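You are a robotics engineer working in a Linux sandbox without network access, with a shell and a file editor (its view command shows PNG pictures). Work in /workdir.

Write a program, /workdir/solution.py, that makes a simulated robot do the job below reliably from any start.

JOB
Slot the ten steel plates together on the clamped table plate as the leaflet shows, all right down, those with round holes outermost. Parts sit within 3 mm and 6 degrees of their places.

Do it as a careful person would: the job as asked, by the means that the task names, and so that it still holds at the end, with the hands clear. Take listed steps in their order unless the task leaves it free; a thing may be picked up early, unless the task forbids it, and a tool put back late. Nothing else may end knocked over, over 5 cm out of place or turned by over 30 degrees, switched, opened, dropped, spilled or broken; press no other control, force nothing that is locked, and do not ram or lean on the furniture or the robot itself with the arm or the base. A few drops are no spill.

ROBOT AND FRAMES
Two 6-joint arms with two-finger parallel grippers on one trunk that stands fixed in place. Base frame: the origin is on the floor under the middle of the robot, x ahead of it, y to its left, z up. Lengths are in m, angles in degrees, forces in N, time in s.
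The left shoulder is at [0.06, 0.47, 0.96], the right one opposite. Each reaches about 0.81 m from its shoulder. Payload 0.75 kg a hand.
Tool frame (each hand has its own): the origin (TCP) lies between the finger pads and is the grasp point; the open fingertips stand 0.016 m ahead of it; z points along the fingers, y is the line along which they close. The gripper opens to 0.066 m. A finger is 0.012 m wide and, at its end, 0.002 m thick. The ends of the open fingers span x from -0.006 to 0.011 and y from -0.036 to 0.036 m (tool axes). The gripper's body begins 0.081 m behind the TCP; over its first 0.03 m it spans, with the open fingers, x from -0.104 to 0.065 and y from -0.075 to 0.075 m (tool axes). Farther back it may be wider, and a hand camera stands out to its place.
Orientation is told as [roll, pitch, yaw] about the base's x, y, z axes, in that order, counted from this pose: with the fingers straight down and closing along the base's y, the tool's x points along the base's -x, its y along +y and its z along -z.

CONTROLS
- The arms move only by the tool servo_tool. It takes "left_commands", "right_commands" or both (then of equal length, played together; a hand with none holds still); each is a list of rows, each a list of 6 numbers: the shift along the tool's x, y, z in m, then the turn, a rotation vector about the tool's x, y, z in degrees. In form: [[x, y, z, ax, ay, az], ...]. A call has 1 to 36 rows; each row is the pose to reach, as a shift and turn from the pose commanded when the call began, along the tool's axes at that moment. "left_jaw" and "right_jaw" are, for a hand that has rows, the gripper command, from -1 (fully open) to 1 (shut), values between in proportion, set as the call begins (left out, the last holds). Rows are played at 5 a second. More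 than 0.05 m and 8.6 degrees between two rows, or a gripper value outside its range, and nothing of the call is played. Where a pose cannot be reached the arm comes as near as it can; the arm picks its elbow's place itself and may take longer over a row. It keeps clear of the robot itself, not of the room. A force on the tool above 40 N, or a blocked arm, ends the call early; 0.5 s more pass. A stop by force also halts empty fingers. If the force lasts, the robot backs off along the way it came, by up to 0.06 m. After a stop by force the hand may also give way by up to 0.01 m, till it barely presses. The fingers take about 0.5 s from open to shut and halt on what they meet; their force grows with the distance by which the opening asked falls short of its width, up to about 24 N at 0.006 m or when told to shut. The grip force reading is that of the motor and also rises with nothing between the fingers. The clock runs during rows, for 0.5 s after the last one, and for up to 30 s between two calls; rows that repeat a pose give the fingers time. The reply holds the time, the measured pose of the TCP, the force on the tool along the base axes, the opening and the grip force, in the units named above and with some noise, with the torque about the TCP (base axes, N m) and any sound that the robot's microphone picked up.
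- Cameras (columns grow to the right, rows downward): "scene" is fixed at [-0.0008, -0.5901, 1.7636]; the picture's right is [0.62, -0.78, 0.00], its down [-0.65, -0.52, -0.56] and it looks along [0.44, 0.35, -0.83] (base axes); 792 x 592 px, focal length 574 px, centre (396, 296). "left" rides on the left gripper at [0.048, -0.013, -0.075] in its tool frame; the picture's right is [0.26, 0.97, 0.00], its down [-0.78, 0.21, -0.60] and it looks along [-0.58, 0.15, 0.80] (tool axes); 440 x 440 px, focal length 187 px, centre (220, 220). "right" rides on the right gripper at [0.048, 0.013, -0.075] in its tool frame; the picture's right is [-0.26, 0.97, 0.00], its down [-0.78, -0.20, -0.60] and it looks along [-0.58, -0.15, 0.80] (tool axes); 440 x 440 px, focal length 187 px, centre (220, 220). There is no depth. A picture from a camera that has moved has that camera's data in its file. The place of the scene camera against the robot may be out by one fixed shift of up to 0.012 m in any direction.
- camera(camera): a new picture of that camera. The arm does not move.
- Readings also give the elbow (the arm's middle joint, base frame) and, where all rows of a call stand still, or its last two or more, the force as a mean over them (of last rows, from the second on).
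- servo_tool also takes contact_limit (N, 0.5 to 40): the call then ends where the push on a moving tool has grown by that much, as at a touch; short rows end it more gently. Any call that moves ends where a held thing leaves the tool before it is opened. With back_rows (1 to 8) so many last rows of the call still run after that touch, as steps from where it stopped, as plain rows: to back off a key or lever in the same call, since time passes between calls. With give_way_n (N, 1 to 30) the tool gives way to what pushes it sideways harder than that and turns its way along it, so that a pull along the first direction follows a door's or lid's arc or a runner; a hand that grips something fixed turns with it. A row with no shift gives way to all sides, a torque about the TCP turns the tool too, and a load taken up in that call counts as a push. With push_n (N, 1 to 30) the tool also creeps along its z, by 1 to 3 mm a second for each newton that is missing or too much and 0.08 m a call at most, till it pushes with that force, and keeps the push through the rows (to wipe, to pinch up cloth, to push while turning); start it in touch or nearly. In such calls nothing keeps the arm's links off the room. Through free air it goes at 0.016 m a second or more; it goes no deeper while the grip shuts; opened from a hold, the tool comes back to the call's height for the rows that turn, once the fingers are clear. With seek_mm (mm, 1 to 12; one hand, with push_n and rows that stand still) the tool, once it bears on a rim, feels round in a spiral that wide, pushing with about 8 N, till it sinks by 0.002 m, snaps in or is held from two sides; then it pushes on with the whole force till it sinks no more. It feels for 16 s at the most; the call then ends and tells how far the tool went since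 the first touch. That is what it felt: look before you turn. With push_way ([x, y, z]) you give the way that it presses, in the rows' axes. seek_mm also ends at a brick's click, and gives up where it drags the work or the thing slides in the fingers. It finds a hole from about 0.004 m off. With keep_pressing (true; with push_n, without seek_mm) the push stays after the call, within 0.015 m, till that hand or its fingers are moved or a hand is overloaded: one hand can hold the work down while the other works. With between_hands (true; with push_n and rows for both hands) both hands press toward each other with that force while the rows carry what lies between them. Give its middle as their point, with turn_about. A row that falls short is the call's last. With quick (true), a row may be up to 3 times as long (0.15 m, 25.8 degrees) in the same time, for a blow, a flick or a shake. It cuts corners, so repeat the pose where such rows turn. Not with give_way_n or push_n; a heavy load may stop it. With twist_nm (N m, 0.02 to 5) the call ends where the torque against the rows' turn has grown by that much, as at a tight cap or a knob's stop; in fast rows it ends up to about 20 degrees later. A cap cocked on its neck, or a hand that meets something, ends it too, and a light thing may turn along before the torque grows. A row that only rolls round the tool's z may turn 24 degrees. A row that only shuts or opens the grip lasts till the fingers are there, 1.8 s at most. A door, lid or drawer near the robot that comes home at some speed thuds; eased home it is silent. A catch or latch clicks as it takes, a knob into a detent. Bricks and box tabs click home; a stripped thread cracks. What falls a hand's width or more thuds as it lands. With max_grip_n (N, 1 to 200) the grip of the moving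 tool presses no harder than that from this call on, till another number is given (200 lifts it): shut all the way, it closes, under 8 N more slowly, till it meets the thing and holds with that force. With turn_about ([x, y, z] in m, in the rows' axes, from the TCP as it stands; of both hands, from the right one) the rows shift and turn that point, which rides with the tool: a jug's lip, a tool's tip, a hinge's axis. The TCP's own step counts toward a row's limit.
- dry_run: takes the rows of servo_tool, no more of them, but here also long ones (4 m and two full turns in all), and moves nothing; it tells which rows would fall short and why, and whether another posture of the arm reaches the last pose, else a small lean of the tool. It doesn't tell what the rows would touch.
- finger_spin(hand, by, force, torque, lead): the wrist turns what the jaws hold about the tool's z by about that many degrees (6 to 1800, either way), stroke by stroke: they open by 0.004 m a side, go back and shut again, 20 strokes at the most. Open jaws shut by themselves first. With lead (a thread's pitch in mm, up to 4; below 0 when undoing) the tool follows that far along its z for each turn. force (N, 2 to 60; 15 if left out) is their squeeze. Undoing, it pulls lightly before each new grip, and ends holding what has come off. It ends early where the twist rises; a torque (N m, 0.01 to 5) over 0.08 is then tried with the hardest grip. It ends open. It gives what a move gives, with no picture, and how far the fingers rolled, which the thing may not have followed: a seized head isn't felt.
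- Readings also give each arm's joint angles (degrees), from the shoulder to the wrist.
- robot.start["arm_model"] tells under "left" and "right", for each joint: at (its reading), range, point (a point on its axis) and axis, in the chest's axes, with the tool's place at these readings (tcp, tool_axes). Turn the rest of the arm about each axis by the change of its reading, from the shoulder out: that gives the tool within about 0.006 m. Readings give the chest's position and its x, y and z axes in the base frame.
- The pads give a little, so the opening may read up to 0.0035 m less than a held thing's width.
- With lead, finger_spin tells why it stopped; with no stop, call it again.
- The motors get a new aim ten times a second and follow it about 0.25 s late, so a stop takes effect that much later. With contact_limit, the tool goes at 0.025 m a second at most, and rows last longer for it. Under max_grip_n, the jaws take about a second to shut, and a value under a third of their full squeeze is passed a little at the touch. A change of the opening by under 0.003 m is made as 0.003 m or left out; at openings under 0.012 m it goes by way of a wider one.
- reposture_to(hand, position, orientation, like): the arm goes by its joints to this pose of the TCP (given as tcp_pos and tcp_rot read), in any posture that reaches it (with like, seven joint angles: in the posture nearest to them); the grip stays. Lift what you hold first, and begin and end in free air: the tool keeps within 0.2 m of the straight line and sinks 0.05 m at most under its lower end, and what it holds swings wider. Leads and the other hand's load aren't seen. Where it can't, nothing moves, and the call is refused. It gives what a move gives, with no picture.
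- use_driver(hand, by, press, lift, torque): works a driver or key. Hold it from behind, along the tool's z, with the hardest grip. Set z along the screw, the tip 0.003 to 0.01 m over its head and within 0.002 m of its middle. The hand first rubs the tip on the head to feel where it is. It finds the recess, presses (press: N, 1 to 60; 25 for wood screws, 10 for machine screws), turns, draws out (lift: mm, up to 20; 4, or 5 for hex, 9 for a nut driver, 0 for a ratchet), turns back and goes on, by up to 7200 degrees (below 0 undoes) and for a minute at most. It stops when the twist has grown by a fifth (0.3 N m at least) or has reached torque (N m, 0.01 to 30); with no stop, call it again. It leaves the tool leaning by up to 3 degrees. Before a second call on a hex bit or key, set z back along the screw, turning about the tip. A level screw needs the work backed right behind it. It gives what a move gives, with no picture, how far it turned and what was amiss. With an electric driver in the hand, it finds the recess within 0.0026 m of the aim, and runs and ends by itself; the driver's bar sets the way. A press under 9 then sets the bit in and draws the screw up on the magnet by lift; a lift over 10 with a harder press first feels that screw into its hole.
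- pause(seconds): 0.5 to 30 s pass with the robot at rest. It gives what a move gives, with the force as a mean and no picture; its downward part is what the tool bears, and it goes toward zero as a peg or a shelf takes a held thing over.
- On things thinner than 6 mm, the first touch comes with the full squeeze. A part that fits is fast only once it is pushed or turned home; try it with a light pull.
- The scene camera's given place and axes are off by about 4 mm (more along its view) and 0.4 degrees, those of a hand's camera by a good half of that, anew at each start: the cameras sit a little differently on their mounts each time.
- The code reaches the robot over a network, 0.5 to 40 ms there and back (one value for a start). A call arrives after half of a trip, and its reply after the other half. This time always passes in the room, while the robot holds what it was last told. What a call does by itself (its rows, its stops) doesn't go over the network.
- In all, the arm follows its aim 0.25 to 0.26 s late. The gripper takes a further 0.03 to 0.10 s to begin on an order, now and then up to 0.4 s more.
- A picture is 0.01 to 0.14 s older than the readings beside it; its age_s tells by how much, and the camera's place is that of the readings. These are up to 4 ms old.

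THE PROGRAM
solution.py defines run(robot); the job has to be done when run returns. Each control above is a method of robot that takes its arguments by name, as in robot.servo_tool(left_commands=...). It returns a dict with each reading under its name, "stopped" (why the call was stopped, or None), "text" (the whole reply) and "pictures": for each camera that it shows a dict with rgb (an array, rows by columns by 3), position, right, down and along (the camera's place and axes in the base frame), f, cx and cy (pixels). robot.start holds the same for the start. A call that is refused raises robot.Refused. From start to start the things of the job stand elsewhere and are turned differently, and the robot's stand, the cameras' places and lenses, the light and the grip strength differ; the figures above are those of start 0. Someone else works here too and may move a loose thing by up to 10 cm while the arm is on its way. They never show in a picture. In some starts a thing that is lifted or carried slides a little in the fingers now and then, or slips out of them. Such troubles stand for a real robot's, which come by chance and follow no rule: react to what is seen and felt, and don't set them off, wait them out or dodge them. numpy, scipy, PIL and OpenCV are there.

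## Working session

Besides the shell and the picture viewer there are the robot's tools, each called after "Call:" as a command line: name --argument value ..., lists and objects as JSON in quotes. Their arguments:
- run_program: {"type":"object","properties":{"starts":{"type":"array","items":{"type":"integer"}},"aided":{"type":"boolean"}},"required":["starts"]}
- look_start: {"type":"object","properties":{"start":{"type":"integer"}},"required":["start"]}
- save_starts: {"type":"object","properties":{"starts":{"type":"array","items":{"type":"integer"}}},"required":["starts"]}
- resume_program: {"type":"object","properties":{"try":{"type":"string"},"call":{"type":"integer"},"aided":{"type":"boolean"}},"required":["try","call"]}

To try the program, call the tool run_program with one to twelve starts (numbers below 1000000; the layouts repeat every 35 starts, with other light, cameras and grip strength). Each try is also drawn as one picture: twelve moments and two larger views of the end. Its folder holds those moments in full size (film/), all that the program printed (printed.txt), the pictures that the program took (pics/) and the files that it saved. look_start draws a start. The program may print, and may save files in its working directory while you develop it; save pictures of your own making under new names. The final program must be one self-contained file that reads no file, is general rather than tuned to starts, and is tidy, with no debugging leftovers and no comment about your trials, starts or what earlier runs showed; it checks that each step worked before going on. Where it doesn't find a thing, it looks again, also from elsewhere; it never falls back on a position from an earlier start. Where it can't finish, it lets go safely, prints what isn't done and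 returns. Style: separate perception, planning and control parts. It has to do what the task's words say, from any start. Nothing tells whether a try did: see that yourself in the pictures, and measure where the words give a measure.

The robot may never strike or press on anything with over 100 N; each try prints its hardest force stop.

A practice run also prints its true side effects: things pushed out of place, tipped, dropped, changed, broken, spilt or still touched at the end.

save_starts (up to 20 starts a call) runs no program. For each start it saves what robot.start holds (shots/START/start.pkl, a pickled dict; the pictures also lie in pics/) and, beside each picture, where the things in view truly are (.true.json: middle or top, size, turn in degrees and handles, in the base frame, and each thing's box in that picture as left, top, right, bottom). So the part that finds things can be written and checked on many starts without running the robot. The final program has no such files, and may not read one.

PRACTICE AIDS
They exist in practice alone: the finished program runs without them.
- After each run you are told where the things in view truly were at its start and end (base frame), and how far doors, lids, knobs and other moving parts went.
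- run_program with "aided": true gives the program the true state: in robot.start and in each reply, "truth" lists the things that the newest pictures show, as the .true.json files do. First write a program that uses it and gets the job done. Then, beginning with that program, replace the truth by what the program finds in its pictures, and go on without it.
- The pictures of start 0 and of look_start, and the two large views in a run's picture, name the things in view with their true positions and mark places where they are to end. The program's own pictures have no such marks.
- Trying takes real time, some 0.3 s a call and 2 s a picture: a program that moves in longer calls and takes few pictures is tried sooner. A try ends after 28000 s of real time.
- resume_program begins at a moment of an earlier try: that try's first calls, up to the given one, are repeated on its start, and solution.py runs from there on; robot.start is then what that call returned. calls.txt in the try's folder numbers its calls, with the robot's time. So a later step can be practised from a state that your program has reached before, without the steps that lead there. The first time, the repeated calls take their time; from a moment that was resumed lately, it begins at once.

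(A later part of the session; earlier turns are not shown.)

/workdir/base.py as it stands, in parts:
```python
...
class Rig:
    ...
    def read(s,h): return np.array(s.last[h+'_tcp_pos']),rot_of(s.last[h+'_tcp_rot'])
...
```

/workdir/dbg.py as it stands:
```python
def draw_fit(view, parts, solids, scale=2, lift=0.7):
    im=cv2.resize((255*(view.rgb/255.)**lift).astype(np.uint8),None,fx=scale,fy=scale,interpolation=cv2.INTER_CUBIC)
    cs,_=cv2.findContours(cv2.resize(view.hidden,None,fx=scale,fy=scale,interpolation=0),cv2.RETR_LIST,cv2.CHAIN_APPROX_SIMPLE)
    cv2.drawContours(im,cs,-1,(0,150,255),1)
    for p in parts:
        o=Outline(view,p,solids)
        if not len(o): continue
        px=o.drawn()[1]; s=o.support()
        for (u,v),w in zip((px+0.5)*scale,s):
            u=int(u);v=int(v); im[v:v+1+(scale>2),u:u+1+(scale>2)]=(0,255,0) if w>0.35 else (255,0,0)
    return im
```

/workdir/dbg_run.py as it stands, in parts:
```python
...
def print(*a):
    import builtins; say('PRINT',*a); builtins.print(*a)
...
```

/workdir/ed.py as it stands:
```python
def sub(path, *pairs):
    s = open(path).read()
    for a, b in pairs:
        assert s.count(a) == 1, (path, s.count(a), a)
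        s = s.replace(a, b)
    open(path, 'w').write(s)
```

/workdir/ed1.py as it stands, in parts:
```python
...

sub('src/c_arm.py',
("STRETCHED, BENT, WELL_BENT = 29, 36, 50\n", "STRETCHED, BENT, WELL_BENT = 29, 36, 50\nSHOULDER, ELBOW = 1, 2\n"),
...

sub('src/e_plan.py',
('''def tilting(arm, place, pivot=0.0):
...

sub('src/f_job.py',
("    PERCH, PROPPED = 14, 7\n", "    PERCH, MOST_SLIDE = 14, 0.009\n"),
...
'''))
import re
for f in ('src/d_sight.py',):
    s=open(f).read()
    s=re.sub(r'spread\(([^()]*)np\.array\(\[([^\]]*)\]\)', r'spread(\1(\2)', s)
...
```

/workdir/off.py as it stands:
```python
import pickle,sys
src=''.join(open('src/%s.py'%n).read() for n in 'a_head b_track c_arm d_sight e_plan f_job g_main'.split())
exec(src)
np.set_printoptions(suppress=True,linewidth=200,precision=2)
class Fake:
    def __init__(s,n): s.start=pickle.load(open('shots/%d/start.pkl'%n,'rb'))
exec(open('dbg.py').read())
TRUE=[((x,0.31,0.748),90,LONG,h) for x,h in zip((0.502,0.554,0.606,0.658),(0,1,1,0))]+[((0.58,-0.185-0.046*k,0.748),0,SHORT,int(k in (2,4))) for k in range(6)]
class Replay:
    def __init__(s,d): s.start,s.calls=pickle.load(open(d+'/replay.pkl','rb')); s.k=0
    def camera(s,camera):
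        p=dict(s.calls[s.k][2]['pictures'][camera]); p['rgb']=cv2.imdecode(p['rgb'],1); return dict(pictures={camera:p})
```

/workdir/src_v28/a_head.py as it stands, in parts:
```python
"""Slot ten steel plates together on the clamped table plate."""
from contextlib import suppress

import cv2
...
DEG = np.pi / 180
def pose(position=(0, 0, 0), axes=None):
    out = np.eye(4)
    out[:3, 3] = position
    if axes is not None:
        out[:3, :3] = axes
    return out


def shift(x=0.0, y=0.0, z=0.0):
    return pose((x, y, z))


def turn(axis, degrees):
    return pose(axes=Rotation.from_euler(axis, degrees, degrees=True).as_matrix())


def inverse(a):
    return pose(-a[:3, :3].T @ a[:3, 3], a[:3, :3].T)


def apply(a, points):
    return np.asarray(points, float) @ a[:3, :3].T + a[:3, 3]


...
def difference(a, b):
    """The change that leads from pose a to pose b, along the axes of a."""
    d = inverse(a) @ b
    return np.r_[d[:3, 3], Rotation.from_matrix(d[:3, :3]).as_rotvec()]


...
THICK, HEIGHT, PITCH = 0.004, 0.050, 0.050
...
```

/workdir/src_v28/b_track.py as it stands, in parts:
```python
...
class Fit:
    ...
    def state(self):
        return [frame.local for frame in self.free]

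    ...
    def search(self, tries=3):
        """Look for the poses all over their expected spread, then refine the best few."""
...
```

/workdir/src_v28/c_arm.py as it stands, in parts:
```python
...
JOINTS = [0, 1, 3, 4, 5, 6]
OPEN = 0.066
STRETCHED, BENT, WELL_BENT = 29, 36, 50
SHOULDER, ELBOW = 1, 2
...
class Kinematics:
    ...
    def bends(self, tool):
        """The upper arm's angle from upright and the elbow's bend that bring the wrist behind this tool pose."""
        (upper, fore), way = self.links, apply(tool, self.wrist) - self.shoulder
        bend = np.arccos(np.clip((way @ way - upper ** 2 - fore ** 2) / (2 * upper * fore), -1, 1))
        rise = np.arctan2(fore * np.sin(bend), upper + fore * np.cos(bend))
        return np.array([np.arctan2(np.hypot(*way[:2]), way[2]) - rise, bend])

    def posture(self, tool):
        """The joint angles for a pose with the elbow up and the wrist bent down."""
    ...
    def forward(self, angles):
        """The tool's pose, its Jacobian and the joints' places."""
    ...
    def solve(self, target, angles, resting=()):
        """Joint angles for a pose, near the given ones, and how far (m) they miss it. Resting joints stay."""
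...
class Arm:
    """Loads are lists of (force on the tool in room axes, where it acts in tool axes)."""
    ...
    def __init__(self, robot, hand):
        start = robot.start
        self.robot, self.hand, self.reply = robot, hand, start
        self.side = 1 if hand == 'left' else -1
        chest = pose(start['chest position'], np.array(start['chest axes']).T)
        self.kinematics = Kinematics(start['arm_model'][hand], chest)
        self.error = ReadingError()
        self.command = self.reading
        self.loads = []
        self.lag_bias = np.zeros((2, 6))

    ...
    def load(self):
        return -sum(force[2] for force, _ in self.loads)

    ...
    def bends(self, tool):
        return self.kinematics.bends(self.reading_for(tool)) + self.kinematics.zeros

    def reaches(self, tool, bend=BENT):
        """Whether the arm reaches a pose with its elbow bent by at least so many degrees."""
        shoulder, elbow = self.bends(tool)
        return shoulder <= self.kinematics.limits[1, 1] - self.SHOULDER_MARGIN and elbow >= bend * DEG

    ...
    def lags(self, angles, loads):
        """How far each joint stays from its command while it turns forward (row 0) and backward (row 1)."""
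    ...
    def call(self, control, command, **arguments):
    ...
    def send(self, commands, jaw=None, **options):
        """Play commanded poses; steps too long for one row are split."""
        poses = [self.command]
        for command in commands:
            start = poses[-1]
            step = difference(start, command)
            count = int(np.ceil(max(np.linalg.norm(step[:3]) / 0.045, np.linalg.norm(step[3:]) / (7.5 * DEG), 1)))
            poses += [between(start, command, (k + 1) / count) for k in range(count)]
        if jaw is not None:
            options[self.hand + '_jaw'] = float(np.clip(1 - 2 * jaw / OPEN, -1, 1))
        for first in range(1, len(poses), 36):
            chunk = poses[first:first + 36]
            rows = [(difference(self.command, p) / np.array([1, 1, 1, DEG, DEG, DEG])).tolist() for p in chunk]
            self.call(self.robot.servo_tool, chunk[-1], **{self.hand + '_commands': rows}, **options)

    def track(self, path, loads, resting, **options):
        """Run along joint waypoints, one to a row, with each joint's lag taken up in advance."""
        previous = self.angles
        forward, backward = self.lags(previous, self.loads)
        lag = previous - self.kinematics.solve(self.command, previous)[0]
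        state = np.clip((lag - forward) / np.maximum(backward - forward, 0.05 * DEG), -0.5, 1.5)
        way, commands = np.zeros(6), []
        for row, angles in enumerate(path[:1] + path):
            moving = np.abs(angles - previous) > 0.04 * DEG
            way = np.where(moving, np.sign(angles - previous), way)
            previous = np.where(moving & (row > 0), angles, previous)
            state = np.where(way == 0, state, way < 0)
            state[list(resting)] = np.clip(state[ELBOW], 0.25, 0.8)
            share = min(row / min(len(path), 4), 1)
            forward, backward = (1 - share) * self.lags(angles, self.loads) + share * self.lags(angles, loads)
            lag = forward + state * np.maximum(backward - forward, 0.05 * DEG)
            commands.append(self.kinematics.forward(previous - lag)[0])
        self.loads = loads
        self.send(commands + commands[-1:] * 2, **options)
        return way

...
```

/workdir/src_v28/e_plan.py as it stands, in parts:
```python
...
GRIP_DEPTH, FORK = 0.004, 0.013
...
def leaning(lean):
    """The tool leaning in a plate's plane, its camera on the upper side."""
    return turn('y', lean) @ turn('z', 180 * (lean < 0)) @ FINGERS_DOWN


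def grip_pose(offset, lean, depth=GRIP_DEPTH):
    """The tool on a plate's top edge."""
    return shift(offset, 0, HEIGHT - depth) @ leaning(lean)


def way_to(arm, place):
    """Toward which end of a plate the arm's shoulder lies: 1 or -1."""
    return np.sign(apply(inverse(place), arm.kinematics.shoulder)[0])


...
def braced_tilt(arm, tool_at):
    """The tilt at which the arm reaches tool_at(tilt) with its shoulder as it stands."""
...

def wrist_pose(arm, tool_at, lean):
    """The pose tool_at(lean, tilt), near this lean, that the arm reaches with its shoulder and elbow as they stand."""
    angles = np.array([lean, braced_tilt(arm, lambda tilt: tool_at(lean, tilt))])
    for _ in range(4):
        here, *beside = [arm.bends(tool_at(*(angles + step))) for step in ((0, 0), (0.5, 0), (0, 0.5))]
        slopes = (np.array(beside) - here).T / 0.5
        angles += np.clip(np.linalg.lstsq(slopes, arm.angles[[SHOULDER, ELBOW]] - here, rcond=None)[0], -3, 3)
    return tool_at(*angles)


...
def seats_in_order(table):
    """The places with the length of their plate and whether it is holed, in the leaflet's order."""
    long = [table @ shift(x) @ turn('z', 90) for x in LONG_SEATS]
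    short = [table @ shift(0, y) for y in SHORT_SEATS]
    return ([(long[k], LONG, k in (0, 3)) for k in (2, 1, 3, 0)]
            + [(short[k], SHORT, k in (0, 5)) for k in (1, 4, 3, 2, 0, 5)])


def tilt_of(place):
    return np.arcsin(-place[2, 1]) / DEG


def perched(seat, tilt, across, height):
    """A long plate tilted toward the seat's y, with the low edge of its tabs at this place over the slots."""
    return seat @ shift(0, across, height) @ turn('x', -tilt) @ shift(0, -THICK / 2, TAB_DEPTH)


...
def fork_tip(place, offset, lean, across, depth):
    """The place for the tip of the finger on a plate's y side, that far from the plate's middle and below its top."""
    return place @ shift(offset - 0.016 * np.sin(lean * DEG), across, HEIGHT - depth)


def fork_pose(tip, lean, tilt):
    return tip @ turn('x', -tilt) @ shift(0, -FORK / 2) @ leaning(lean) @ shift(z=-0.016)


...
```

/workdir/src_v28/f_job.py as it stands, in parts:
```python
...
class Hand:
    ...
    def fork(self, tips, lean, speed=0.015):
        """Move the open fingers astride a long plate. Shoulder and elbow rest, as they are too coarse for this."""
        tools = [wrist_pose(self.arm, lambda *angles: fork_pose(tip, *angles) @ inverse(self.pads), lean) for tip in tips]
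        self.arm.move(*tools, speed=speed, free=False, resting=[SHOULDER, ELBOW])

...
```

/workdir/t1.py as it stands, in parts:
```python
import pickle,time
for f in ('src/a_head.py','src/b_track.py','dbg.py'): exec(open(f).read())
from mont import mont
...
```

```bash
cd /workdir && cat > an16.py <<'E'
import pickle,glob,sys,numpy as np
exec(open('off.py').read())
for d in sorted(glob.glob(sys.argv[1])):
    D=pickle.load(open(d+'/data.pkl','rb')); print(d)
    class R: start=pickle.load(open(d+'/replay0.pkl','rb'))[0]
    a=Arm(R,'left'); f=np.degrees
    for k,e in enumerate(D):
        if len(e['braced'])==2:
            p=D[k-1]; a.lag_bias=e['bias']
            fw,bw=a.lags(e['q0'],[]); st=((e['q0']-p['cmd'])-fw)/np.maximum(bw-fw,0.05*DEG)
            print('  q',f(e['q'])[1:3].round(0),'prev',f(e['q0']-p['q'])[1:3],'state',st[1:3],'band',f(bw-fw)[1:3],'dcmd',f(e['cmd']-p['cmd'])[1:3],'miss',f(e['q']-e['goal'])[1:3])
E
OMP_NUM_THREADS=1 timeout 300 python3 an16.py 'runs/028_start[12][3579]' | cut -c1-150
```

```text
runs/028_start15
  q [66. 37.] prev [ 0.09 -0.06] state [ 0.22 -0.14] band [2.89 0.69] dcmd [-0.09 -0.28] miss [-0.08 -0.04]
  q [54. 61.] prev [ 0.01 -0.01] state [0.2  0.03] band [2.74 0.62] dcmd [-0.14 -0.14] miss [0.01 0.  ]
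  q [67. 36.] prev [ 0.05 -0.11] state [0.26 0.06] band [2.79 0.53] dcmd [ 0.03 -0.1 ] miss [-0.03  0.55]
  q [67. 36.] prev [-0.06  0.14] state [0.22 1.53] band [2.8  0.54] dcmd [-1.56  0.42] miss [-0.13  0.56]
  q [66. 40.] prev [-0.04  0.09] state [0.68 0.37] band [2.77 0.53] dcmd [ 0.87 -0.  ] miss [ 0.13 -0.16]
  q [45. 79.] prev [-0.01  0.04] state [0.17 0.18] band [2.29 0.56] dcmd [-0.19 -0.04] miss [-0.04  0.05]
runs/028_start17
  q [67. 36.] prev [ 0.08 -0.19] state [0.1  0.94] band [2.73 0.57] dcmd [-1.93  0.07] miss [-0.07 -0.03]
  q [53. 64.] prev [-0.03  0.08] state [0.68 1.25] band [2.15 0.66] dcmd [-0.28  0.29] miss [-0.02 -0.12]
  q [67. 34.] prev [-0.02 -0.08] state [ 0.24 -0.03] band [2.53 0.78] dcmd [-0.04 -0.22] miss [0.23 0.4 ]
  q [67. 34.] prev [0. 0.] state [0.34 0.75] band [2.54 0.79] dcmd [-1.03  0.  ] miss [ 0.04 -0.15]
  q [67. 33.] prev [-0.09 -0.09] state [0.73 0.44] band [2.54 0.78] dcmd [0.75 0.03] miss [ 0.18 -0.6 ]
  q [67. 36.] prev [-0.13  0.16] state [ 0.18 -0.59] band [2.53 0.78] dcmd [-0.2  -0.66] miss [0.14 0.33]
  q [44. 84.] prev [-0.03  0.03] state [ 0.16 -0.04] band [2.05 0.83] dcmd [-0.19 -0.24] miss [-0.02  0.16]
runs/028_start19
  q [67. 35.] prev [0.   0.12] state [ 0.25 -0.23] band [2.58 0.7 ] dcmd [-0.02 -0.34] miss [-0.09 -0.26]
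  q [54. 61.] prev [-0.04  0.34] state [0.18 0.35] band [2.5  0.77] dcmd [-0.45 -0.  ] miss [-0.03  0.08]
  q [67. 33.] prev [0.12 0.23] state [0.31 0.05] band [2.76 0.8 ] dcmd [ 0.15 -0.16] miss [ 0.11 -0.03]
  q [67. 33.] prev [0. 0.] state [0.29 0.21] band [2.78 0.81] dcmd [ 0.11 -0.03] miss [ 0.09 -0.08]
  q [67. 33.] prev [-0.1   0.52] state [0.25 0.8 ] band [2.77 0.81] dcmd [-1.46  0.03] miss [-0.07 -0.29]
  q [67. 34.] prev [-0.12  0.24] state [0.65 1.17] band [2.76 0.8 ] dcmd [-0.43  0.29] miss [ 0.12 -0.66]
  q [67. 35.] prev [0. 0.] state [ 0.84 -0.02] band [2.78 0.81] dcmd [ 1.64 -0.21] miss [0.02 0.46]
  q [45. 79.] prev [-0.04  0.12] state [0.18 0.1 ] band [2.53 0.79] dcmd [-0.19 -0.13] miss [0.04 0.04]
runs/028_start23
  q [67. 34.] prev [-0.   -0.02] state [0.11 0.6 ] band [2.76 0.54] dcmd [-1.37  0.  ] miss [-0.03 -0.59]
  q [53. 63.] prev [-0.05  0.03] state [0.17 0.06] band [2.75 0.67] dcmd [-0.24 -0.13] miss [ 0.   -0.06]
  q [67. 35.] prev [-0.01  0.12] state [0.19 1.17] band [2.68 0.6 ] dcmd [-1.66  0.21] miss [-0.16  0.52]
  q [66. 36.] prev [-0.03  0.07] state [0.73 1.79] band [2.69 0.6 ] dcmd [-0.13  0.63] miss [-0.2   0.49]
  q [67. 38.] prev [-0.01  0.23] state [0.18 0.15] band [2.67 0.59] dcmd [-0.19 -0.06] miss [-0.12  0.18]
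  q [44. 82.] prev [ 0.01 -0.03] state [ 0.17 -0.24] band [2.35 0.6 ] dcmd [-0.21 -0.3 ] miss [0.04 0.16]
runs/028_start25
  q [69. 31.] prev [0.02 0.02] state [0.03 0.88] band [2.7  0.74] dcmd [-2.09  0.06] miss [ 0.09 -0.64]
  q [51. 68.] prev [0.   0.47] state [0.18 0.39] band [2.54 0.72] dcmd [-0.53 -0.01] miss [-0.    0.14]
  q [51. 68.] prev [0. 0.] state [0.39 0.58] band [2.56 0.72] dcmd [-0.5 -0. ] miss [ 0.03 -0.16]
  q [51. 68.] prev [0. 0.] state [0.59 0.36] band [2.56 0.72] dcmd [0.6 0. ] miss [-0.02 -0.01]
  q [66. 39.] prev [-0.08  0.21] state [0.27 0.03] band [2.81 0.65] dcmd [ 0.05 -0.15] miss [ 0.32 -0.22]
  q [67. 40.] prev [-0.    0.04] state [ 0.36 -0.01] band [2.83 0.66] dcmd [ 0.35 -0.15] miss [0.26 0.19]
  q [67. 40.] prev [-0.07  0.13] state [ 0.18 -0.46] band [2.81 0.65] dcmd [-0.21 -0.46] miss [ 0.11 -0.24]
  q [44. 80.] prev [-0.02 -0.18] state [0.7  0.23] band [2.6  0.52] dcmd [ 1.16 -0.02] miss [-0.  0.]
```

```bash
cd /workdir && cat > an17.py <<'E'
import pickle,glob,sys,numpy as np
exec(open('off.py').read())
for d in sorted(glob.glob(sys.argv[1])):
    D=pickle.load(open(d+'/data.pkl','rb')); print(d)
    C=[]
    for fn in sorted(glob.glob(d+'/replay*.pkl'))[:2]:
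        st,c=pickle.load(open(fn,'rb')); C+=[(n,k,{x:y for x,y in r.items() if x!='pictures'}) for n,k,r in c]
    class R: start=st
    a=Arm(R,'left'); f=np.degrees
    L=[]
    for i,(n,k,r) in enumerate(C):
        if 'left_commands' in k: a.reply=r; L.append((i,a.angles))
    for k,e in enumerate(D):
        if len(e['braced'])==2 and e['q'][1]>60*DEG:
            p=D[k-1]; j=min(range(len(L)),key=lambda j:np.abs(L[j][1]-e['q']).max()); i=L[j][0]
            raw=lambda i:np.array(C[i][2]['left_joint angles'])[JOINTS]
            T=a.kinematics.forward(e['q'])[0][:3,3]-a.kinematics.forward(e['goal'])[0][:3,3]
            print('  c',i,'dcmd',f(e['cmd']-p['cmd']).round(1),'miss',f(e['q']-e['goal'])[1:3],'raw',(raw(i)-raw(L[j-1][0]))[1:3],'tcp',(T*1000).round(1),'F',C[i][2]['left_wrist_force'])
E
OMP_NUM_THREADS=1 timeout 300 python3 an17.py 'runs/028_start[12][3579]' | cut -c1-170
```

```text
runs/028_start15
  c 53 dcmd [ 1.5 -0.1 -0.3 -7.5 -5.6  2.2] miss [-0.08 -0.04] raw [ 0.  -0.2] tcp [-0.2 -0.3  1.1] F [0.8, 0.8, 1.8]
  c 130 dcmd [-1.2  0.  -0.1  2.9 -3.3 -4.8] miss [-0.03  0.55] raw [0.  0.5] tcp [-0.6  0.6 -2.7] F [-0.4, -0.6, -0.1]
  c 134 dcmd [-8.2 -1.6  0.4  5.4 13.5 -2.7] miss [-0.13  0.56] raw [-0.2  0.7] tcp [ 0.5 -0.  -1.3] F [22.4, -6.9, -5.7]
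  c 155 dcmd [-0.9  0.9 -0.   1.6 -3.4 -3.8] miss [ 0.13 -0.16] raw [0.  0.1] tcp [-2.3 -0.4 -2. ] F [-9.1, 3.5, 1.8]
runs/028_start17
  c 50 dcmd [-0.9 -1.9  0.1  1.9 -3.8 -3.3] miss [-0.07 -0.03] raw [-0.1 -0.1] tcp [-0.1 -0.1  0.6] F [3.7, -3.0, -2.9]
  c 124 dcmd [ 0.5 -0.  -0.2 -1.9 -3.9 -0.9] miss [0.23 0.4 ] raw [0.2 0.4] tcp [-1.3  0.5 -5.4] F [-9.3, 4.2, 0.4]
  c 127 dcmd [-1.2 -1.   0.   4.1  1.5 -1.8] miss [ 0.04 -0.15] raw [-0.1  0.1] tcp [-0.9  0.1 -0.1] F [-9.3, 3.0, -1.9]
  c 131 dcmd [-7.4  0.8  0.   1.4 12.6 -1. ] miss [ 0.18 -0.6 ] raw [ 0.1 -0.5] tcp [0.  0.3 1.3] F [-16.1, 4.8, -0.1]
  c 159 dcmd [ 0.5 -0.2 -0.7 -0.9 -3.4 -1.7] miss [0.14 0.33] raw [0.  0.4] tcp [-1.9  0.3 -4.2] F [-4.9, 3.0, 0.1]
runs/028_start19
  c 63 dcmd [-0.6 -0.  -0.3 -0.  -4.1 -2.6] miss [-0.09 -0.26] raw [ 0.  -0.3] tcp [-0.2  0.5  1.7] F [-17.1, 10.5, 2.2]
  c 145 dcmd [-0.9  0.1 -0.2  1.7 -2.8 -3.4] miss [ 0.11 -0.03] raw [0.1 0. ] tcp [-0.1  0.3 -1.3] F [-3.7, 2.7, 2.5]
  c 148 dcmd [-0.3  0.1 -0.   1.6  1.6  0.6] miss [ 0.09 -0.08] raw [0.  0.1] tcp [ 0. -0. -1.] F [0.5, -0.3, 0.3]
  c 152 dcmd [-7.8 -1.5  0.   3.  12.1 -2.6] miss [-0.07 -0.29] raw [ 0.  -0.4] tcp [1.5 0.2 2.6] F [14.3, -4.6, -3.3]
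  c 175 dcmd [ 0.3 -0.4  0.3 -0.6 -4.1 -2.5] miss [ 0.12 -0.66] raw [ 0.  -0.5] tcp [ 1.6 -0.8  2.7] F [20.0, -8.0, -3.8]
  c 178 dcmd [ 0.2  1.6 -0.2 -1.3  1.1  1.9] miss [0.02 0.46] raw [0.  0.5] tcp [-1.4  1.3 -3.5] F [-16.2, 6.8, 1.7]
runs/028_start23
  c 93 dcmd [ 0.3 -1.4  0.  -2.8 -4.4 -0.4] miss [-0.03 -0.59] raw [-0.1 -0.6] tcp [-0.8 -3.   4. ] F [-10.9, 7.5, -0.4]
  c 180 dcmd [-0.3 -1.7  0.2 -0.9 -4.2 -2.2] miss [-0.16  0.52] raw [-0.1  0.5] tcp [-0.6  0.8 -1.3] F [4.3, -2.3, -3.1]
  c 184 dcmd [-7.9 -0.1  0.6  3.6 13.6 -1.6] miss [-0.2   0.49] raw [-0.1  0.2] tcp [ 1.5  0.5 -0.1] F [19.3, -5.8, -4.5]
  c 211 dcmd [-0.5 -0.2 -0.1  2.6 -3.4 -3.9] miss [-0.12  0.18] raw [-0.1  0. ] tcp [-0.6  1.8 -0.9] F [-15.8, 6.9, 2.7]
runs/028_start25
  c 63 dcmd [-0.9 -2.1  0.1  1.8 -3.2 -3.3] miss [ 0.09 -0.64] raw [ 0.  -0.5] tcp [ 1.6 -0.4  3.1] F [8.6, -5.6, -2.7]
  c 163 dcmd [ 0.2  0.  -0.1 -0.2 -4.2 -2.9] miss [ 0.32 -0.22] raw [ 0.3 -0.2] tcp [-1.   1.7 -3.6] F [-8.2, 3.1, 1.5]
  c 167 dcmd [-8.   0.3 -0.2  0.3 14.2  3.1] miss [0.26 0.19] raw [0.3 0.1] tcp [-1.5  0.8 -4.9] F [-3.2, 0.3, 0.2]
  c 188 dcmd [-0.8 -0.2 -0.5  5.  -2.2 -4.5] miss [ 0.11 -0.24] raw [ 0.1 -0.3] tcp [-1.2 -0.5 -1.1] F [-1.9, 0.8, 2.4]
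```

```bash
cd /workdir && cat > /tmp/e1.py <<'E'
exec(open('ed.py').read())
sub('src/a_head.py', ('from contextlib import suppress\n', 'import re\nfrom contextlib import suppress\n'))
sub('src/c_arm.py',
 ("""        self.command = self.reading
        self.loads = []
""", """        self.command, self.opening = self.reading, self.width
        self.loads = []
"""),
 ("""        if jaw is not None:
            options[self.hand + '_jaw'] = float(np.clip(1 - 2 * jaw / OPEN, -1, 1))
        for first in range(1, len(poses), 36):
            chunk = poses[first:first + 36]
            rows = [(difference(self.command, p) / np.array([1, 1, 1, DEG, DEG, DEG])).tolist() for p in chunk]
            self.call(self.robot.servo_tool, chunk[-1], **{self.hand + '_commands': rows}, **options)
""", """        if jaw is not None:
            self.opening, options[self.hand + '_jaw'] = jaw, float(np.clip(1 - 2 * jaw / OPEN, -1, 1))
        for first in range(1, len(poses), 36):
            self.play(poses[first:first + 36], **options)

    def play(self, poses, **options):
        \"\"\"One call. A plate that comes loose from the open fingers ends it early, but is no reason to stop.\"\"\"
        rows = [(difference(self.command, p) / np.array([1, 1, 1, DEG, DEG, DEG])).tolist() for p in poses]
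        try:
            self.call(self.robot.servo_tool, poses[-1], **{self.hand + '_commands': rows}, **options)
        except Trouble as trouble:
            loosened = re.search(r'row (\\d+).*left the tool', str(trouble))
            if not (loosened and self.opening):
                raise
            self.send(poses[int(loosened[1]) - 1:])
"""),
 ("""            state[list(resting)] = np.clip(state[ELBOW], 0.25, 0.8)
""", """            for joint in resting:
                state[joint] = np.clip(state[joint if ELBOW in resting else ELBOW], 0.25, 0.8)
"""))
sub('src/e_plan.py',
 ('''def wrist_pose(arm, tool_at, lean):
    """The pose tool_at(lean, tilt), near this lean, that the arm reaches with its shoulder and elbow as they stand."""
    angles = np.array([lean, braced_tilt(arm, lambda tilt: tool_at(lean, tilt))])
    for _ in range(4):
        here, *beside = [arm.bends(tool_at(*(angles + step))) for step in ((0, 0), (0.5, 0), (0, 0.5))]
        slopes = (np.array(beside) - here).T / 0.5
        angles += np.clip(np.linalg.lstsq(slopes, arm.angles[[SHOULDER, ELBOW]] - here, rcond=None)[0], -3, 3)
    return tool_at(*angles)
''', '''def wrist_pose(arm, tool_at, wanted):
    """The pose tool_at(*values) nearest to the wanted values that leaves the shoulder and the elbow as they stand."""
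    values = np.array(wanted, float)
    for _ in range(5):
        here = arm.bends(tool_at(*values))
        slopes = np.array([arm.bends(tool_at(*(values + step))) - here for step in np.eye(len(values))]).T
        values += np.linalg.lstsq(slopes, arm.angles[[SHOULDER, ELBOW]] - here, rcond=None)[0]
    return tool_at(*values)
'''),
 ('''def fork_pose(tip, lean, tilt):
    return tip @ turn('x', -tilt) @ shift(0, -FORK / 2) @ leaning(lean) @ shift(z=-0.016)
''', '''def fork_pose(arm, tip, lean, pads):
    """The tool with a finger at this tip. Its lean and tilt and the tip's place along the plate (mm) give way."""
    def tool_at(lean, tilt, along=0):
        finger = tip @ turn('x', -tilt) @ shift(along / 1000, -FORK / 2) @ leaning(lean)
        return finger @ shift(z=-0.016) @ inverse(pads)

    return wrist_pose(arm, tool_at, (lean, braced_tilt(arm, lambda tilt: tool_at(lean, tilt)), 0))
'''),
 ('''def tilt_of(place):''', '''def station_on(table):
    """Where a short plate can hang across the long ones, between their slots, in reach of both hands."""
    return table @ shift(z=HEIGHT / 2)


def tilt_of(place):'''))
sub('src/f_job.py',
 ("""        tools = [wrist_pose(self.arm, lambda *angles: fork_pose(tip, *angles) @ inverse(self.pads), lean) for tip in tips]
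""", """        tools = [fork_pose(self.arm, tip, lean, self.pads) for tip in tips]
"""))
E
python3 /tmp/e1.py && ./mk.sh && cat > t19.py <<'E'
import pickle,glob,sys,numpy as np
exec(open('off.py').read())
a=Arm(Fake(0),'left'); table=pose((0.58,0.005,0.754))
for seat,_,_ in seats_in_order(table)[:4]:
  way=way_to(a,seat)
  for off in (0.02,0.105):
    for tilt in (14,19,23,0):
        lean=way*32; tool=perched(seat,tilt,0.001,-0.004)@grip_pose(way*off,lean)
        if not a.reaches(tool,STRETCHED): continue
        q=a.kinematics.posture(tool)
        class A(Arm): angles=q
        a.__class__=A
        tip=fork_tip(seat,way*off,lean,0.002,0.015); T=fork_pose(a,tip,lean,np.eye(4))
        q2,miss=a.kinematics.solve(T,q,[1,2]); L=inverse(seat)@T
        print('seat %.3f off %.3f tilt %d'%(seat[0,3],off,tilt),np.degrees(q).round(0),'dq',np.degrees(q2-q).round(1),'miss %.4f'%miss,'lean %.1f tilt %.1f'%(np.arcsin(abs(L[0,2]))/DEG,np.arcsin(abs(L[2,1]))/DEG),'tip',(1000*(apply(inverse(tip)@T,(0,0,0.016)))).round(1))
E
OMP_NUM_THREADS=1 timeout 300 python3 t19.py
```

```text
imports
seat 0.605 off 0.020 tilt 19 [ 36.  63.  43.  24.  43. 107.] dq [ 0.4  0.   0.  -4.3 -4.5  0.6] miss 0.0000 lean 30.8 tilt 24.7 tip [ 0.4 -5.9  2.7]
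seat 0.605 off 0.020 tilt 23 [ 36.  60.  50.  23.  35. 105.] dq [ 0.9  0.   0.  -8.7 -5.5  4.3] miss 0.0000 lean 29.5 tilt 30.2 tip [ 1.2 -5.6  3.3]
seat 0.605 off 0.105 tilt 14 [27. 55. 59. 33. 44. 94.] dq [ 0.1  0.   0.  -0.6 -3.6 -1.7] miss 0.0000 lean 31.8 tilt 18.2 tip [ 0.  -6.2  2. ]
seat 0.605 off 0.105 tilt 19 [28. 52. 66. 35. 36. 89.] dq [ 0.4  0.   0.  -1.8 -4.9 -1.1] miss 0.0000 lean 31.0 tilt 24.5 tip [ 0.1 -5.9  2.7]
seat 0.605 off 0.105 tilt 23 [29. 50. 71. 38. 30. 84.] dq [ 0.8  0.   0.  -4.1 -6.4  0.8] miss 0.0000 lean 29.9 tilt 29.8 tip [ 0.4 -5.6  3.2]
seat 0.555 off 0.020 tilt 14 [ 37.  55.  57.  27.  40. 106.] dq [ 0.1  0.   0.  -2.1 -3.4 -0.5] miss 0.0000 lean 31.7 tilt 18.2 tip [ 0.1 -6.2  2. ]
seat 0.555 off 0.020 tilt 19 [ 39.  53.  64.  27.  32. 104.] dq [ 0.5  0.   0.  -5.6 -4.7  2.2] miss 0.0000 lean 30.7 tilt 24.9 tip [ 0.5 -5.9  2.7]
seat 0.555 off 0.020 tilt 23 [ 40.  51.  69.  27.  26. 102.] dq [  1.    0.    0.  -13.   -5.7   9. ] miss 0.0000 lean 29.2 tilt 30.5 tip [ 1.6 -5.6  3.3]
seat 0.555 off 0.105 tilt 14 [30. 46. 77. 38. 36. 89.] dq [ 0.1  0.   0.  -0.2 -3.6 -2. ] miss 0.0000 lean 31.8 tilt 18.2 tip [ 0.  -6.2  2. ]
seat 0.555 off 0.105 tilt 19 [31. 44. 82. 42. 28. 83.] dq [ 0.5  0.   0.  -1.3 -5.2 -1.4] miss 0.0000 lean 30.9 tilt 24.6 tip [ 0.1 -5.9  2.7]
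seat 0.555 off 0.105 tilt 23 [32. 43. 86. 46. 22. 76.] dq [ 1.   0.   0.  -3.8 -7.   0.7] miss 0.0000 lean 29.6 tilt 30.0 tip [ 0.4 -5.6  3.3]
seat 0.555 off 0.105 tilt 0 [ 27.  55.  57.  34.  57. 101.] dq [-0.1  0.   0.   0.2 -0.8 -0.7] miss 0.0000 lean 32.3 tilt 0.9 tip [-0.  -6.5  0.1]
seat 0.655 off 0.105 tilt 19 [26. 63. 43. 29. 47. 95.] dq [ 0.3  0.   0.  -2.1 -4.7 -1.1] miss 0.0000 lean 31.0 tilt 24.5 tip [ 0.1 -5.9  2.7]
seat 0.655 off 0.105 tilt 23 [26. 60. 51. 31. 39. 91.] dq [ 0.7  0.   0.  -4.  -6.   0.3] miss 0.0000 lean 30.0 tilt 29.6 tip [ 0.4 -5.6  3.2]
seat 0.505 off 0.020 tilt 14 [ 41.  47.  73.  31.  31. 104.] dq [ 0.1  0.   0.  -2.4 -3.5 -0.1] miss 0.0000 lean 31.7 tilt 18.2 tip [ 0.1 -6.2  2. ]
seat 0.505 off 0.020 tilt 19 [ 42.  46.  78.  31.  24. 102.] dq [ 0.6  0.   0.  -7.9 -4.9  4.7] miss 0.0000 lean 30.6 tilt 25.0 tip [ 0.6 -5.9  2.8]
seat 0.505 off 0.020 tilt 23 [ 43.  44.  82.  31.  18. 100.] dq [  1.2   0.    0.  -21.9  -5.7  18.2] miss 0.0000 lean 29.0 tilt 30.7 tip [ 2.4 -5.6  3.3]
seat 0.505 off 0.020 tilt 0 [ 37.  55.  56.  32.  53. 111.] dq [-0.1  0.   0.   0.1 -0.7 -0.6] miss 0.0000 lean 32.3 tilt 0.9 tip [-0.  -6.5  0.1]
seat 0.505 off 0.105 tilt 14 [33. 39. 90. 44. 29. 84.] dq [ 0.1  0.   0.   0.5 -3.6 -2.6] miss 0.0000 lean 31.8 tilt 18.2 tip [ 0.  -6.2  2. ]
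seat 0.505 off 0.105 tilt 19 [34. 38. 95. 50. 22. 76.] dq [ 0.6  0.   0.   0.1 -5.4 -2.6] miss 0.0000 lean 30.8 tilt 24.8 tip [ 0.1 -5.9  2.7]
seat 0.505 off 0.105 tilt 23 [35. 37. 98. 58. 17. 66.] dq [ 1.6  0.   0.  -1.5 -8.3 -1.2] miss 0.0000 lean 29.0 tilt 30.7 tip [-0.  -5.6  3.3]
seat 0.505 off 0.105 tilt 0 [30. 46. 75. 38. 48. 96.] dq [-0.1  0.   0.   0.3 -0.7 -0.8] miss 0.0000 lean 32.3 tilt 0.9 tip [-0.  -6.5  0.1]
```

```bash
cd /workdir && cat t13.py; cat > an18.py <<'E'
import glob,re,numpy as np
for fn in sorted(glob.glob('runs/02[0-9]_start*/log.txt')):
    L=open(fn).read().split('\n'); sups=[]
    for i,l in enumerate(L):
        if l.startswith('> find_plates'): sups=[]
        m=re.match(r'#\d+ c\d+ .*sup ([\d.]+)$',l)
        if m: sups.append(float(m[1]))
        if l.startswith('SURVEY') and i<60:
            rows=[]
            for r in L[i+1:i+12]:
                if not r.startswith('    0.'): break
                v=sorted(map(float,r[r.rindex('[')+1:r.rindex(']')].split())); rows.append(v[-2])
            print(fn[5:16],l[7:12],'views %.2f'%np.mean(sups),'second',np.sort(rows))
E
python3 an18.py
```

```text
# survey replay on full runs: uses calls up to the first servo_tool after the survey
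exec(open('off.py').read())
import time,glob
for d in sys.argv[1:]:
    r=Replay(d); A={h:Arm(r,h) for h in('left','right')}; S=Sight(r,list(A.values())); t0=time.time()
    out=[]; V=None
    for r.k,(n,kw,rep) in enumerate(r.calls):
        if n=='reposture_to': A[kw['hand']].reply=rep
        elif n=='servo_tool': break
        elif kw['camera']=='scene':
            if not S.table: S.find_table(S.scene_view())
        else:
            if not S.table: S.table=Frame(pose((0.585,0.0,0.744)),shape=TABLE_SHAPE)
            V=V or Survey(S,False); V.add_view(A[kw['camera']]); h=V.views[-1].frame.parent
            out.append('%d(%.2f,%.0f)'%(len(V.found),support([V.views[-1]],S.parts,S.parts),1000*np.linalg.norm(h.local[:3,3]-h.expected[:3,3])))
    off=S.table.world@shift(-0.58,-0.005,-0.754)
    print(d,' '.join(out),V.complete(),'%.0fs'%(time.time()-t0))
    E=[];H=[];P=[]
    for p in sorted(S.plates,key=lambda p:(-p.length,p.world[0,3] if p.length==LONG else -p.world[1,3])):
        W=inverse(off)@p.world; t=min(TRUE,key=lambda t:np.linalg.norm(W[:3,3]-t[0])); h=p.holed
        H.append('%.2f%s'%(V.holes(p),'' if h==t[3] and p.length==t[2] else '!')); p.set_holed(h)
        P.append(np.concatenate([Outline(v,p,S.parts).support() for v in V.views]).mean())
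        E.append(np.r_[(W[:3,3]-t[0])*1000,(np.arctan2(W[1,0],W[0,0])/DEG-t[1]+90)%180-90,np.arccos(W[2,2])/DEG])
    E=np.array(E); L=np.array(sorted([-p.length for p in S.plates]))==-LONG
    print('   holes',' '.join(H),'pooled',np.array(P)); print('   long mean',E[L].mean(0).round(1),'ptp',np.ptp(E[L],axis=0).round(1),'short',E[~L].mean(0).round(1),'ptp',np.ptp(E[~L],axis=0).round(1))
022_start10 True  views 0.56 second [0.39 0.45 0.45 0.49 0.5  0.5  0.53 0.54 0.64 0.64]
022_start11 True  views 0.59 second [0.43 0.48 0.52 0.52 0.55 0.56 0.57 0.57 0.6  0.62]
022_start19 True  views 0.53 second [0.32 0.36 0.41 0.42 0.43 0.47 0.47 0.5  0.61 0.61]
022_start25 True  views 0.59 second [0.48 0.52 0.53 0.56 0.59 0.61 0.63 0.64 0.64 0.67]
022_start4/ False views 0.51 second [0.4  0.42 0.43 0.43 0.44 0.47 0.5  0.52 0.55]
022_start4/ True  views 0.50 second [0.4  0.45 0.47 0.49 0.51 0.51 0.52 0.54 0.55 0.56]
022_start9/ True  views 0.54 second [0.41 0.45 0.46 0.49 0.5  0.51 0.52 0.54 0.61 0.61]
024_start10 True  views 0.59 second [0.39 0.46 0.46 0.5  0.51 0.51 0.54 0.54 0.65 0.65]
024_start11 True  views 0.58 second [0.42 0.49 0.52 0.54 0.56 0.56 0.58 0.59 0.6  0.62]
024_start13 True  views 0.56 second [0.4  0.45 0.46 0.52 0.53 0.55 0.56 0.57 0.63 0.64]
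024_start19 True  views 0.53 second [0.37 0.43 0.43 0.43 0.43 0.48 0.48 0.52 0.61 0.61]
024_start4/ True  views 0.52 second [0.38 0.39 0.43 0.45 0.49 0.49 0.5  0.52 0.56 0.58]
024_start9/ True  views 0.58 second [0.43 0.45 0.48 0.5  0.51 0.51 0.53 0.55 0.6  0.64]
025_start15 True  views 0.56 second [0.37 0.44 0.52 0.54 0.54 0.54 0.55 0.55 0.61 0.63]
025_start17 True  views 0.67 second [0.56 0.56 0.6  0.61 0.66 0.66 0.68 0.7  0.72 0.76]
025_start18 True  views 0.54 second [0.36 0.46 0.48 0.5  0.55 0.55 0.56 0.57 0.59 0.66]
025_start20 True  views 0.58 second [0.35 0.41 0.41 0.44 0.45 0.47 0.48 0.6  0.68 0.7 ]
025_start21 True  views 0.66 second [0.49 0.58 0.6  0.6  0.63 0.66 0.68 0.69 0.7  0.71]
025_start22 True  views 0.67 second [0.5  0.54 0.56 0.57 0.58 0.59 0.63 0.64 0.71 0.71]
025_start23 False views 0.58 second [0.43 0.5  0.51 0.58 0.58 0.61 0.61 0.61 0.63]
025_start23 False views 0.57 second [0.47 0.51 0.53 0.59 0.59 0.62 0.63 0.66 0.68]
025_start23 True  views 0.59 second [0.36 0.48 0.53 0.55 0.65 0.65 0.65 0.7  0.72 0.73]
025_start4/ True  views 0.51 second [0.4  0.41 0.43 0.44 0.48 0.48 0.5  0.53 0.57 0.59]
028_start15 True  views 0.55 second [0.36 0.46 0.53 0.53 0.53 0.54 0.55 0.56 0.6  0.61]
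028_start17 True  views 0.68 second [0.55 0.56 0.56 0.58 0.6  0.65 0.66 0.71 0.72 0.75]
028_start19 True  views 0.54 second [0.37 0.4  0.43 0.44 0.46 0.48 0.48 0.5  0.62 0.63]
028_start20 True  views 0.57 second [0.38 0.41 0.42 0.45 0.46 0.47 0.49 0.58 0.68 0.68]
028_start23 False views 0.58 second [0.44 0.51 0.52 0.58 0.58 0.58 0.62 0.62 0.63]
028_start23 False views 0.58 second [0.48 0.51 0.53 0.57 0.61 0.62 0.65 0.67 0.68]
028_start23 True  views 0.59 second [0.37 0.5  0.53 0.54 0.63 0.64 0.65 0.71 0.72 0.73]
028_start25 True  views 0.55 second [0.48 0.49 0.54 0.54 0.56 0.63 0.64 0.65 0.66 0.68]
```

```bash
cd /workdir && sed -n 1,54p runs/028_start23/log.txt | cut -c1-210; cat mont.py
```

```text
> find_plates c5
#0 c7  l surprise [-1.4 11.  -2.6  1.1  0.   0.7] sup 0.56
#1 c9  l surprise [ 3.7  0.1 -0.   0.2 -0.2  0.2] sup 0.54
#2 c11  l surprise [-1.6 -4.5 -0.5 -1.3  0.7 -1.5] sup 0.51
#3 c13  l surprise [-1.5 -0.4  1.6 -0.1  0.1  0.2] sup 0.47
#4 c16  r surprise [ 2.9 -0.9 -3.5 -2.4  1.2  1. ] sup 0.79
#5 c18  r surprise [-1.3  4.8  5.2  2.3 -1.4  2.3] sup 0.61
#6 c20  r surprise [-1.1  2.7  1.3  0.8  1.8  0.4] sup 0.60
SURVEY False table [ 2.3  5.3 -1.4  0.   0.   0.1]
    0.27 True [553.4 310.4 748.7] yaw 90.1 holes 0.50 [0.47 0.54 0.51 0.5  0.   0.   0.  ]
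    0.27 False [501.3 310.3 748.6] yaw 90.1 holes 0.04 [0.39 0.48 0.44 0.36 0.   0.   0.  ]
    0.27 True [605.2 310.6 749.2] yaw 90.1 holes 0.42 [0.46 0.53 0.52 0.46 0.   0.   0.  ]
    0.17 False [ 579.8 -323.5  747.6] yaw -0.1 holes 0.11 [0.   0.   0.   0.   0.58 0.58 0.54]
    0.17 True [ 579.7 -277.5  747.6] yaw -0.2 holes 0.56 [0.   0.   0.   0.   0.63 0.62 0.64]
    0.17 True [ 579.8 -369.6  747.4] yaw 180.0 holes 0.61 [0.   0.   0.   0.   0.61 0.67 0.62]
    0.17 False [ 579.9 -416.   747.6] yaw -0.1 holes 0.14 [0.   0.   0.   0.   0.62 0.67 0.38]
    0.17 False [ 579.5 -185.2  748.8] yaw -0.0 holes 0.19 [0.11 0.   0.   0.   0.58 0.49 0.65]
    0.17 False [ 579.8 -231.5  747.8] yaw -0.1 holes 0.01 [0.   0.   0.   0.   0.73 0.47 0.58]
#7 c23  l surprise [-1.7  0.9 -0.2  0.1  0.4 -0.1] sup 0.49
#8 c25  l surprise [ 1.1 -0.5  0.  -0.1  0.2 -0.1] sup 0.47
#9 c27  l surprise [-0.7 -1.5  0.7  0.5  0.   0.1] sup 0.47
#10 c30  r surprise [-2.2  0.6 -1.6  0.4  0.8  0.8] sup 0.69
#11 c32  r surprise [ 0.7 -1.7 -0.4  0.7 -1.   0.3] sup 0.63
#12 c34  r surprise [-0.1  0.3  0.   0.2  0.7 -0. ] sup 0.67
SURVEY False table [ 2.3  5.3 -1.4  0.   0.   0.1]
    0.27 True [553.2 310.4 748.5] yaw 90.0 holes 0.55 [0.49 0.54 0.51 0.5  0.   0.   0.   0.51 0.48 0.5  0.   0.   0.  ]
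    0.27 True [605.3 310.5 748.4] yaw 90.1 holes 0.52 [0.48 0.57 0.53 0.48 0.   0.   0.   0.5  0.5  0.47 0.   0.42 0.  ]
    0.27 False [501.2 310.3 748.6] yaw 90.1 holes 0.03 [0.38 0.48 0.43 0.37 0.   0.   0.   0.44 0.5  0.37 0.   0.   0.  ]
    0.17 True [ 579.4 -369.5  748.7] yaw 180.0 holes 0.58 [0.   0.   0.   0.   0.6  0.67 0.61 0.   0.15 0.   0.68 0.64 0.59]
    0.17 True [ 579.3 -277.4  748.8] yaw -0.0 holes 0.58 [0.   0.   0.   0.   0.62 0.63 0.65 0.   0.01 0.   0.68 0.55 0.69]
    0.17 False [ 579.5 -415.6  748.8] yaw -0.0 holes 0.11 [0.   0.   0.   0.   0.61 0.67 0.37 0.   0.32 0.   0.61 0.57 0.43]
    0.17 False [ 579.4 -231.4  748.9] yaw -0.0 holes 0.01 [0.   0.   0.   0.   0.72 0.48 0.6  0.   0.05 0.   0.6  0.48 0.62]
    0.17 False [ 579.4 -323.4  748.8] yaw -0.0 holes 0.09 [0.   0.   0.   0.   0.57 0.57 0.54 0.   0.01 0.   0.77 0.48 0.53]
    0.17 False [ 579.2 -185.4  749.1] yaw 0.0 holes 0.15 [0.1  0.   0.   0.   0.59 0.51 0.65 0.   0.16 0.   0.57 0.48 0.65]
#13 c37  l surprise [-0.8  0.4  0.2  0.2 -0.3 -0.2] sup 0.52
#14 c39  l surprise [-0.9 -0.2  0.6  0.   0.4 -0. ] sup 0.53
#15 c41  l surprise [-1.8 -0.4 -0.8 -0.2  0.3  0. ] sup 0.54
#16 c43  l surprise [ 0.   0.3 -1.4 -0.1  0.1 -0. ] sup 0.53
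#17 c46  r surprise [-1.9 -0.3  2.4  0.5  0.2  1.3] sup 0.62
#18 c48  r surprise [-1.   1.4  1.   0.7  0.3  0.5] sup 0.68
#19 c50  r surprise [-0.8  1.  -1.3 -0.2  0.6  0. ] sup 0.71
#20 c52  r surprise [-0.3 -0.2 -1.3 -0.4  0.  -0. ] sup 0.76
SURVEY True table [ 2.3  5.3 -1.4  0.   0.   0.1]
    0.27 True [553.5 310.3 748.4] yaw 90.0 holes 0.57 [0.48 0.53 0.51 0.49 0.   0.   0.   0.52 0.49 0.49 0.   0.   0.   0.42 0.5  0.57 0.54 0.52 0.   0.   0.  ]
    0.27 True [605.5 310.5 748.3] yaw 90.1 holes 0.54 [0.49 0.55 0.52 0.48 0.   0.   0.   0.51 0.48 0.48 0.   0.45 0.   0.43 0.52 0.52 0.53 0.   0.   0.   0.  ]
    0.27 False [501.4 310.4 748.5] yaw 90.1 holes 0.05 [0.38 0.47 0.44 0.37 0.   0.   0.   0.43 0.5  0.36 0.   0.   0.   0.45 0.47 0.47 0.   0.59 0.   0.   0.  ]
    0.27 False [657.7 310.5 748.2] yaw 90.1 holes 0.06 [0.27 0.34 0.35 0.32 0.   0.   0.   0.31 0.36 0.32 0.   0.24 0.   0.28 0.3  0.37 0.37 0.   0.   0.   0.  ]
    0.17 True [ 579.6 -369.3  748.7] yaw 180.0 holes 0.58 [0.   0.   0.   0.   0.61 0.68 0.63 0.   0.15 0.   0.69 0.64 0.59 0.   0.   0.   0.   0.48 0.59 0.71 0.73]
    0.17 True [ 579.6 -277.3  748.8] yaw -0.0 holes 0.58 [0.   0.   0.   0.   0.62 0.62 0.66 0.   0.02 0.   0.68 0.57 0.7  0.   0.   0.   0.   0.53 0.78 0.67 0.72]
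    0.17 False [ 579.7 -415.4  748.7] yaw -0.0 holes 0.13 [0.   0.   0.   0.   0.57 0.67 0.37 0.   0.31 0.   0.61 0.58 0.45 0.   0.   0.   0.   0.36 0.46 0.63 0.6 ]
    0.17 False [ 579.5 -231.3  748.8] yaw 0.0 holes 0.06 [0.   0.   0.   0.   0.72 0.48 0.6  0.   0.05 0.   0.59 0.48 0.62 0.   0.   0.   0.   0.46 0.55 0.6  0.64]
    0.17 False [ 579.6 -323.3  748.8] yaw -0.1 holes 0.09 [0.   0.   0.   0.   0.58 0.57 0.53 0.   0.01 0.   0.76 0.47 0.53 0.   0.   0.   0.   0.48 0.6  0.58 0.73]
    0.17 False [ 579.5 -185.2  749. ] yaw 0.1 holes 0.12 [0.11 0.   0.   0.   0.59 0.51 0.65 0.   0.17 0.   0.57 0.52 0.65 0.26 0.   0.   0.   0.47 0.64 0.41 0.68]
=== plate [0.66 0.32 0.75] to [0.61 0.01 0.75] call 53
import sys
from PIL import Image, ImageDraw
def mont(files,out,cols=2,scale=2,rot=False):
    ims=[]
    for f in files:
        im=Image.open(f).convert('RGB') if isinstance(f,str) else Image.fromarray(f)
        if rot and im.size[0]==im.size[1]: im=im.rotate(180)
        im=im.resize((int(im.size[0]*scale),int(im.size[1]*scale)),Image.BICUBIC)
        if isinstance(f,str): ImageDraw.Draw(im).text((3,3),f.split('/')[-1],fill=(255,0,255))
        ims.append(im)
    w=max(i.size[0] for i in ims); h=max(i.size[1] for i in ims); rows=(len(ims)+cols-1)//cols
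    M=Image.new('RGB',(w*cols,h*rows))
    for k,i in enumerate(ims): M.paste(i,((k%cols)*w,(k//cols)*h))
    M.save(out)
if __name__=='__main__':
    mont(sys.argv[4:],sys.argv[1],int(sys.argv[2]),float(sys.argv[3]),True)
```

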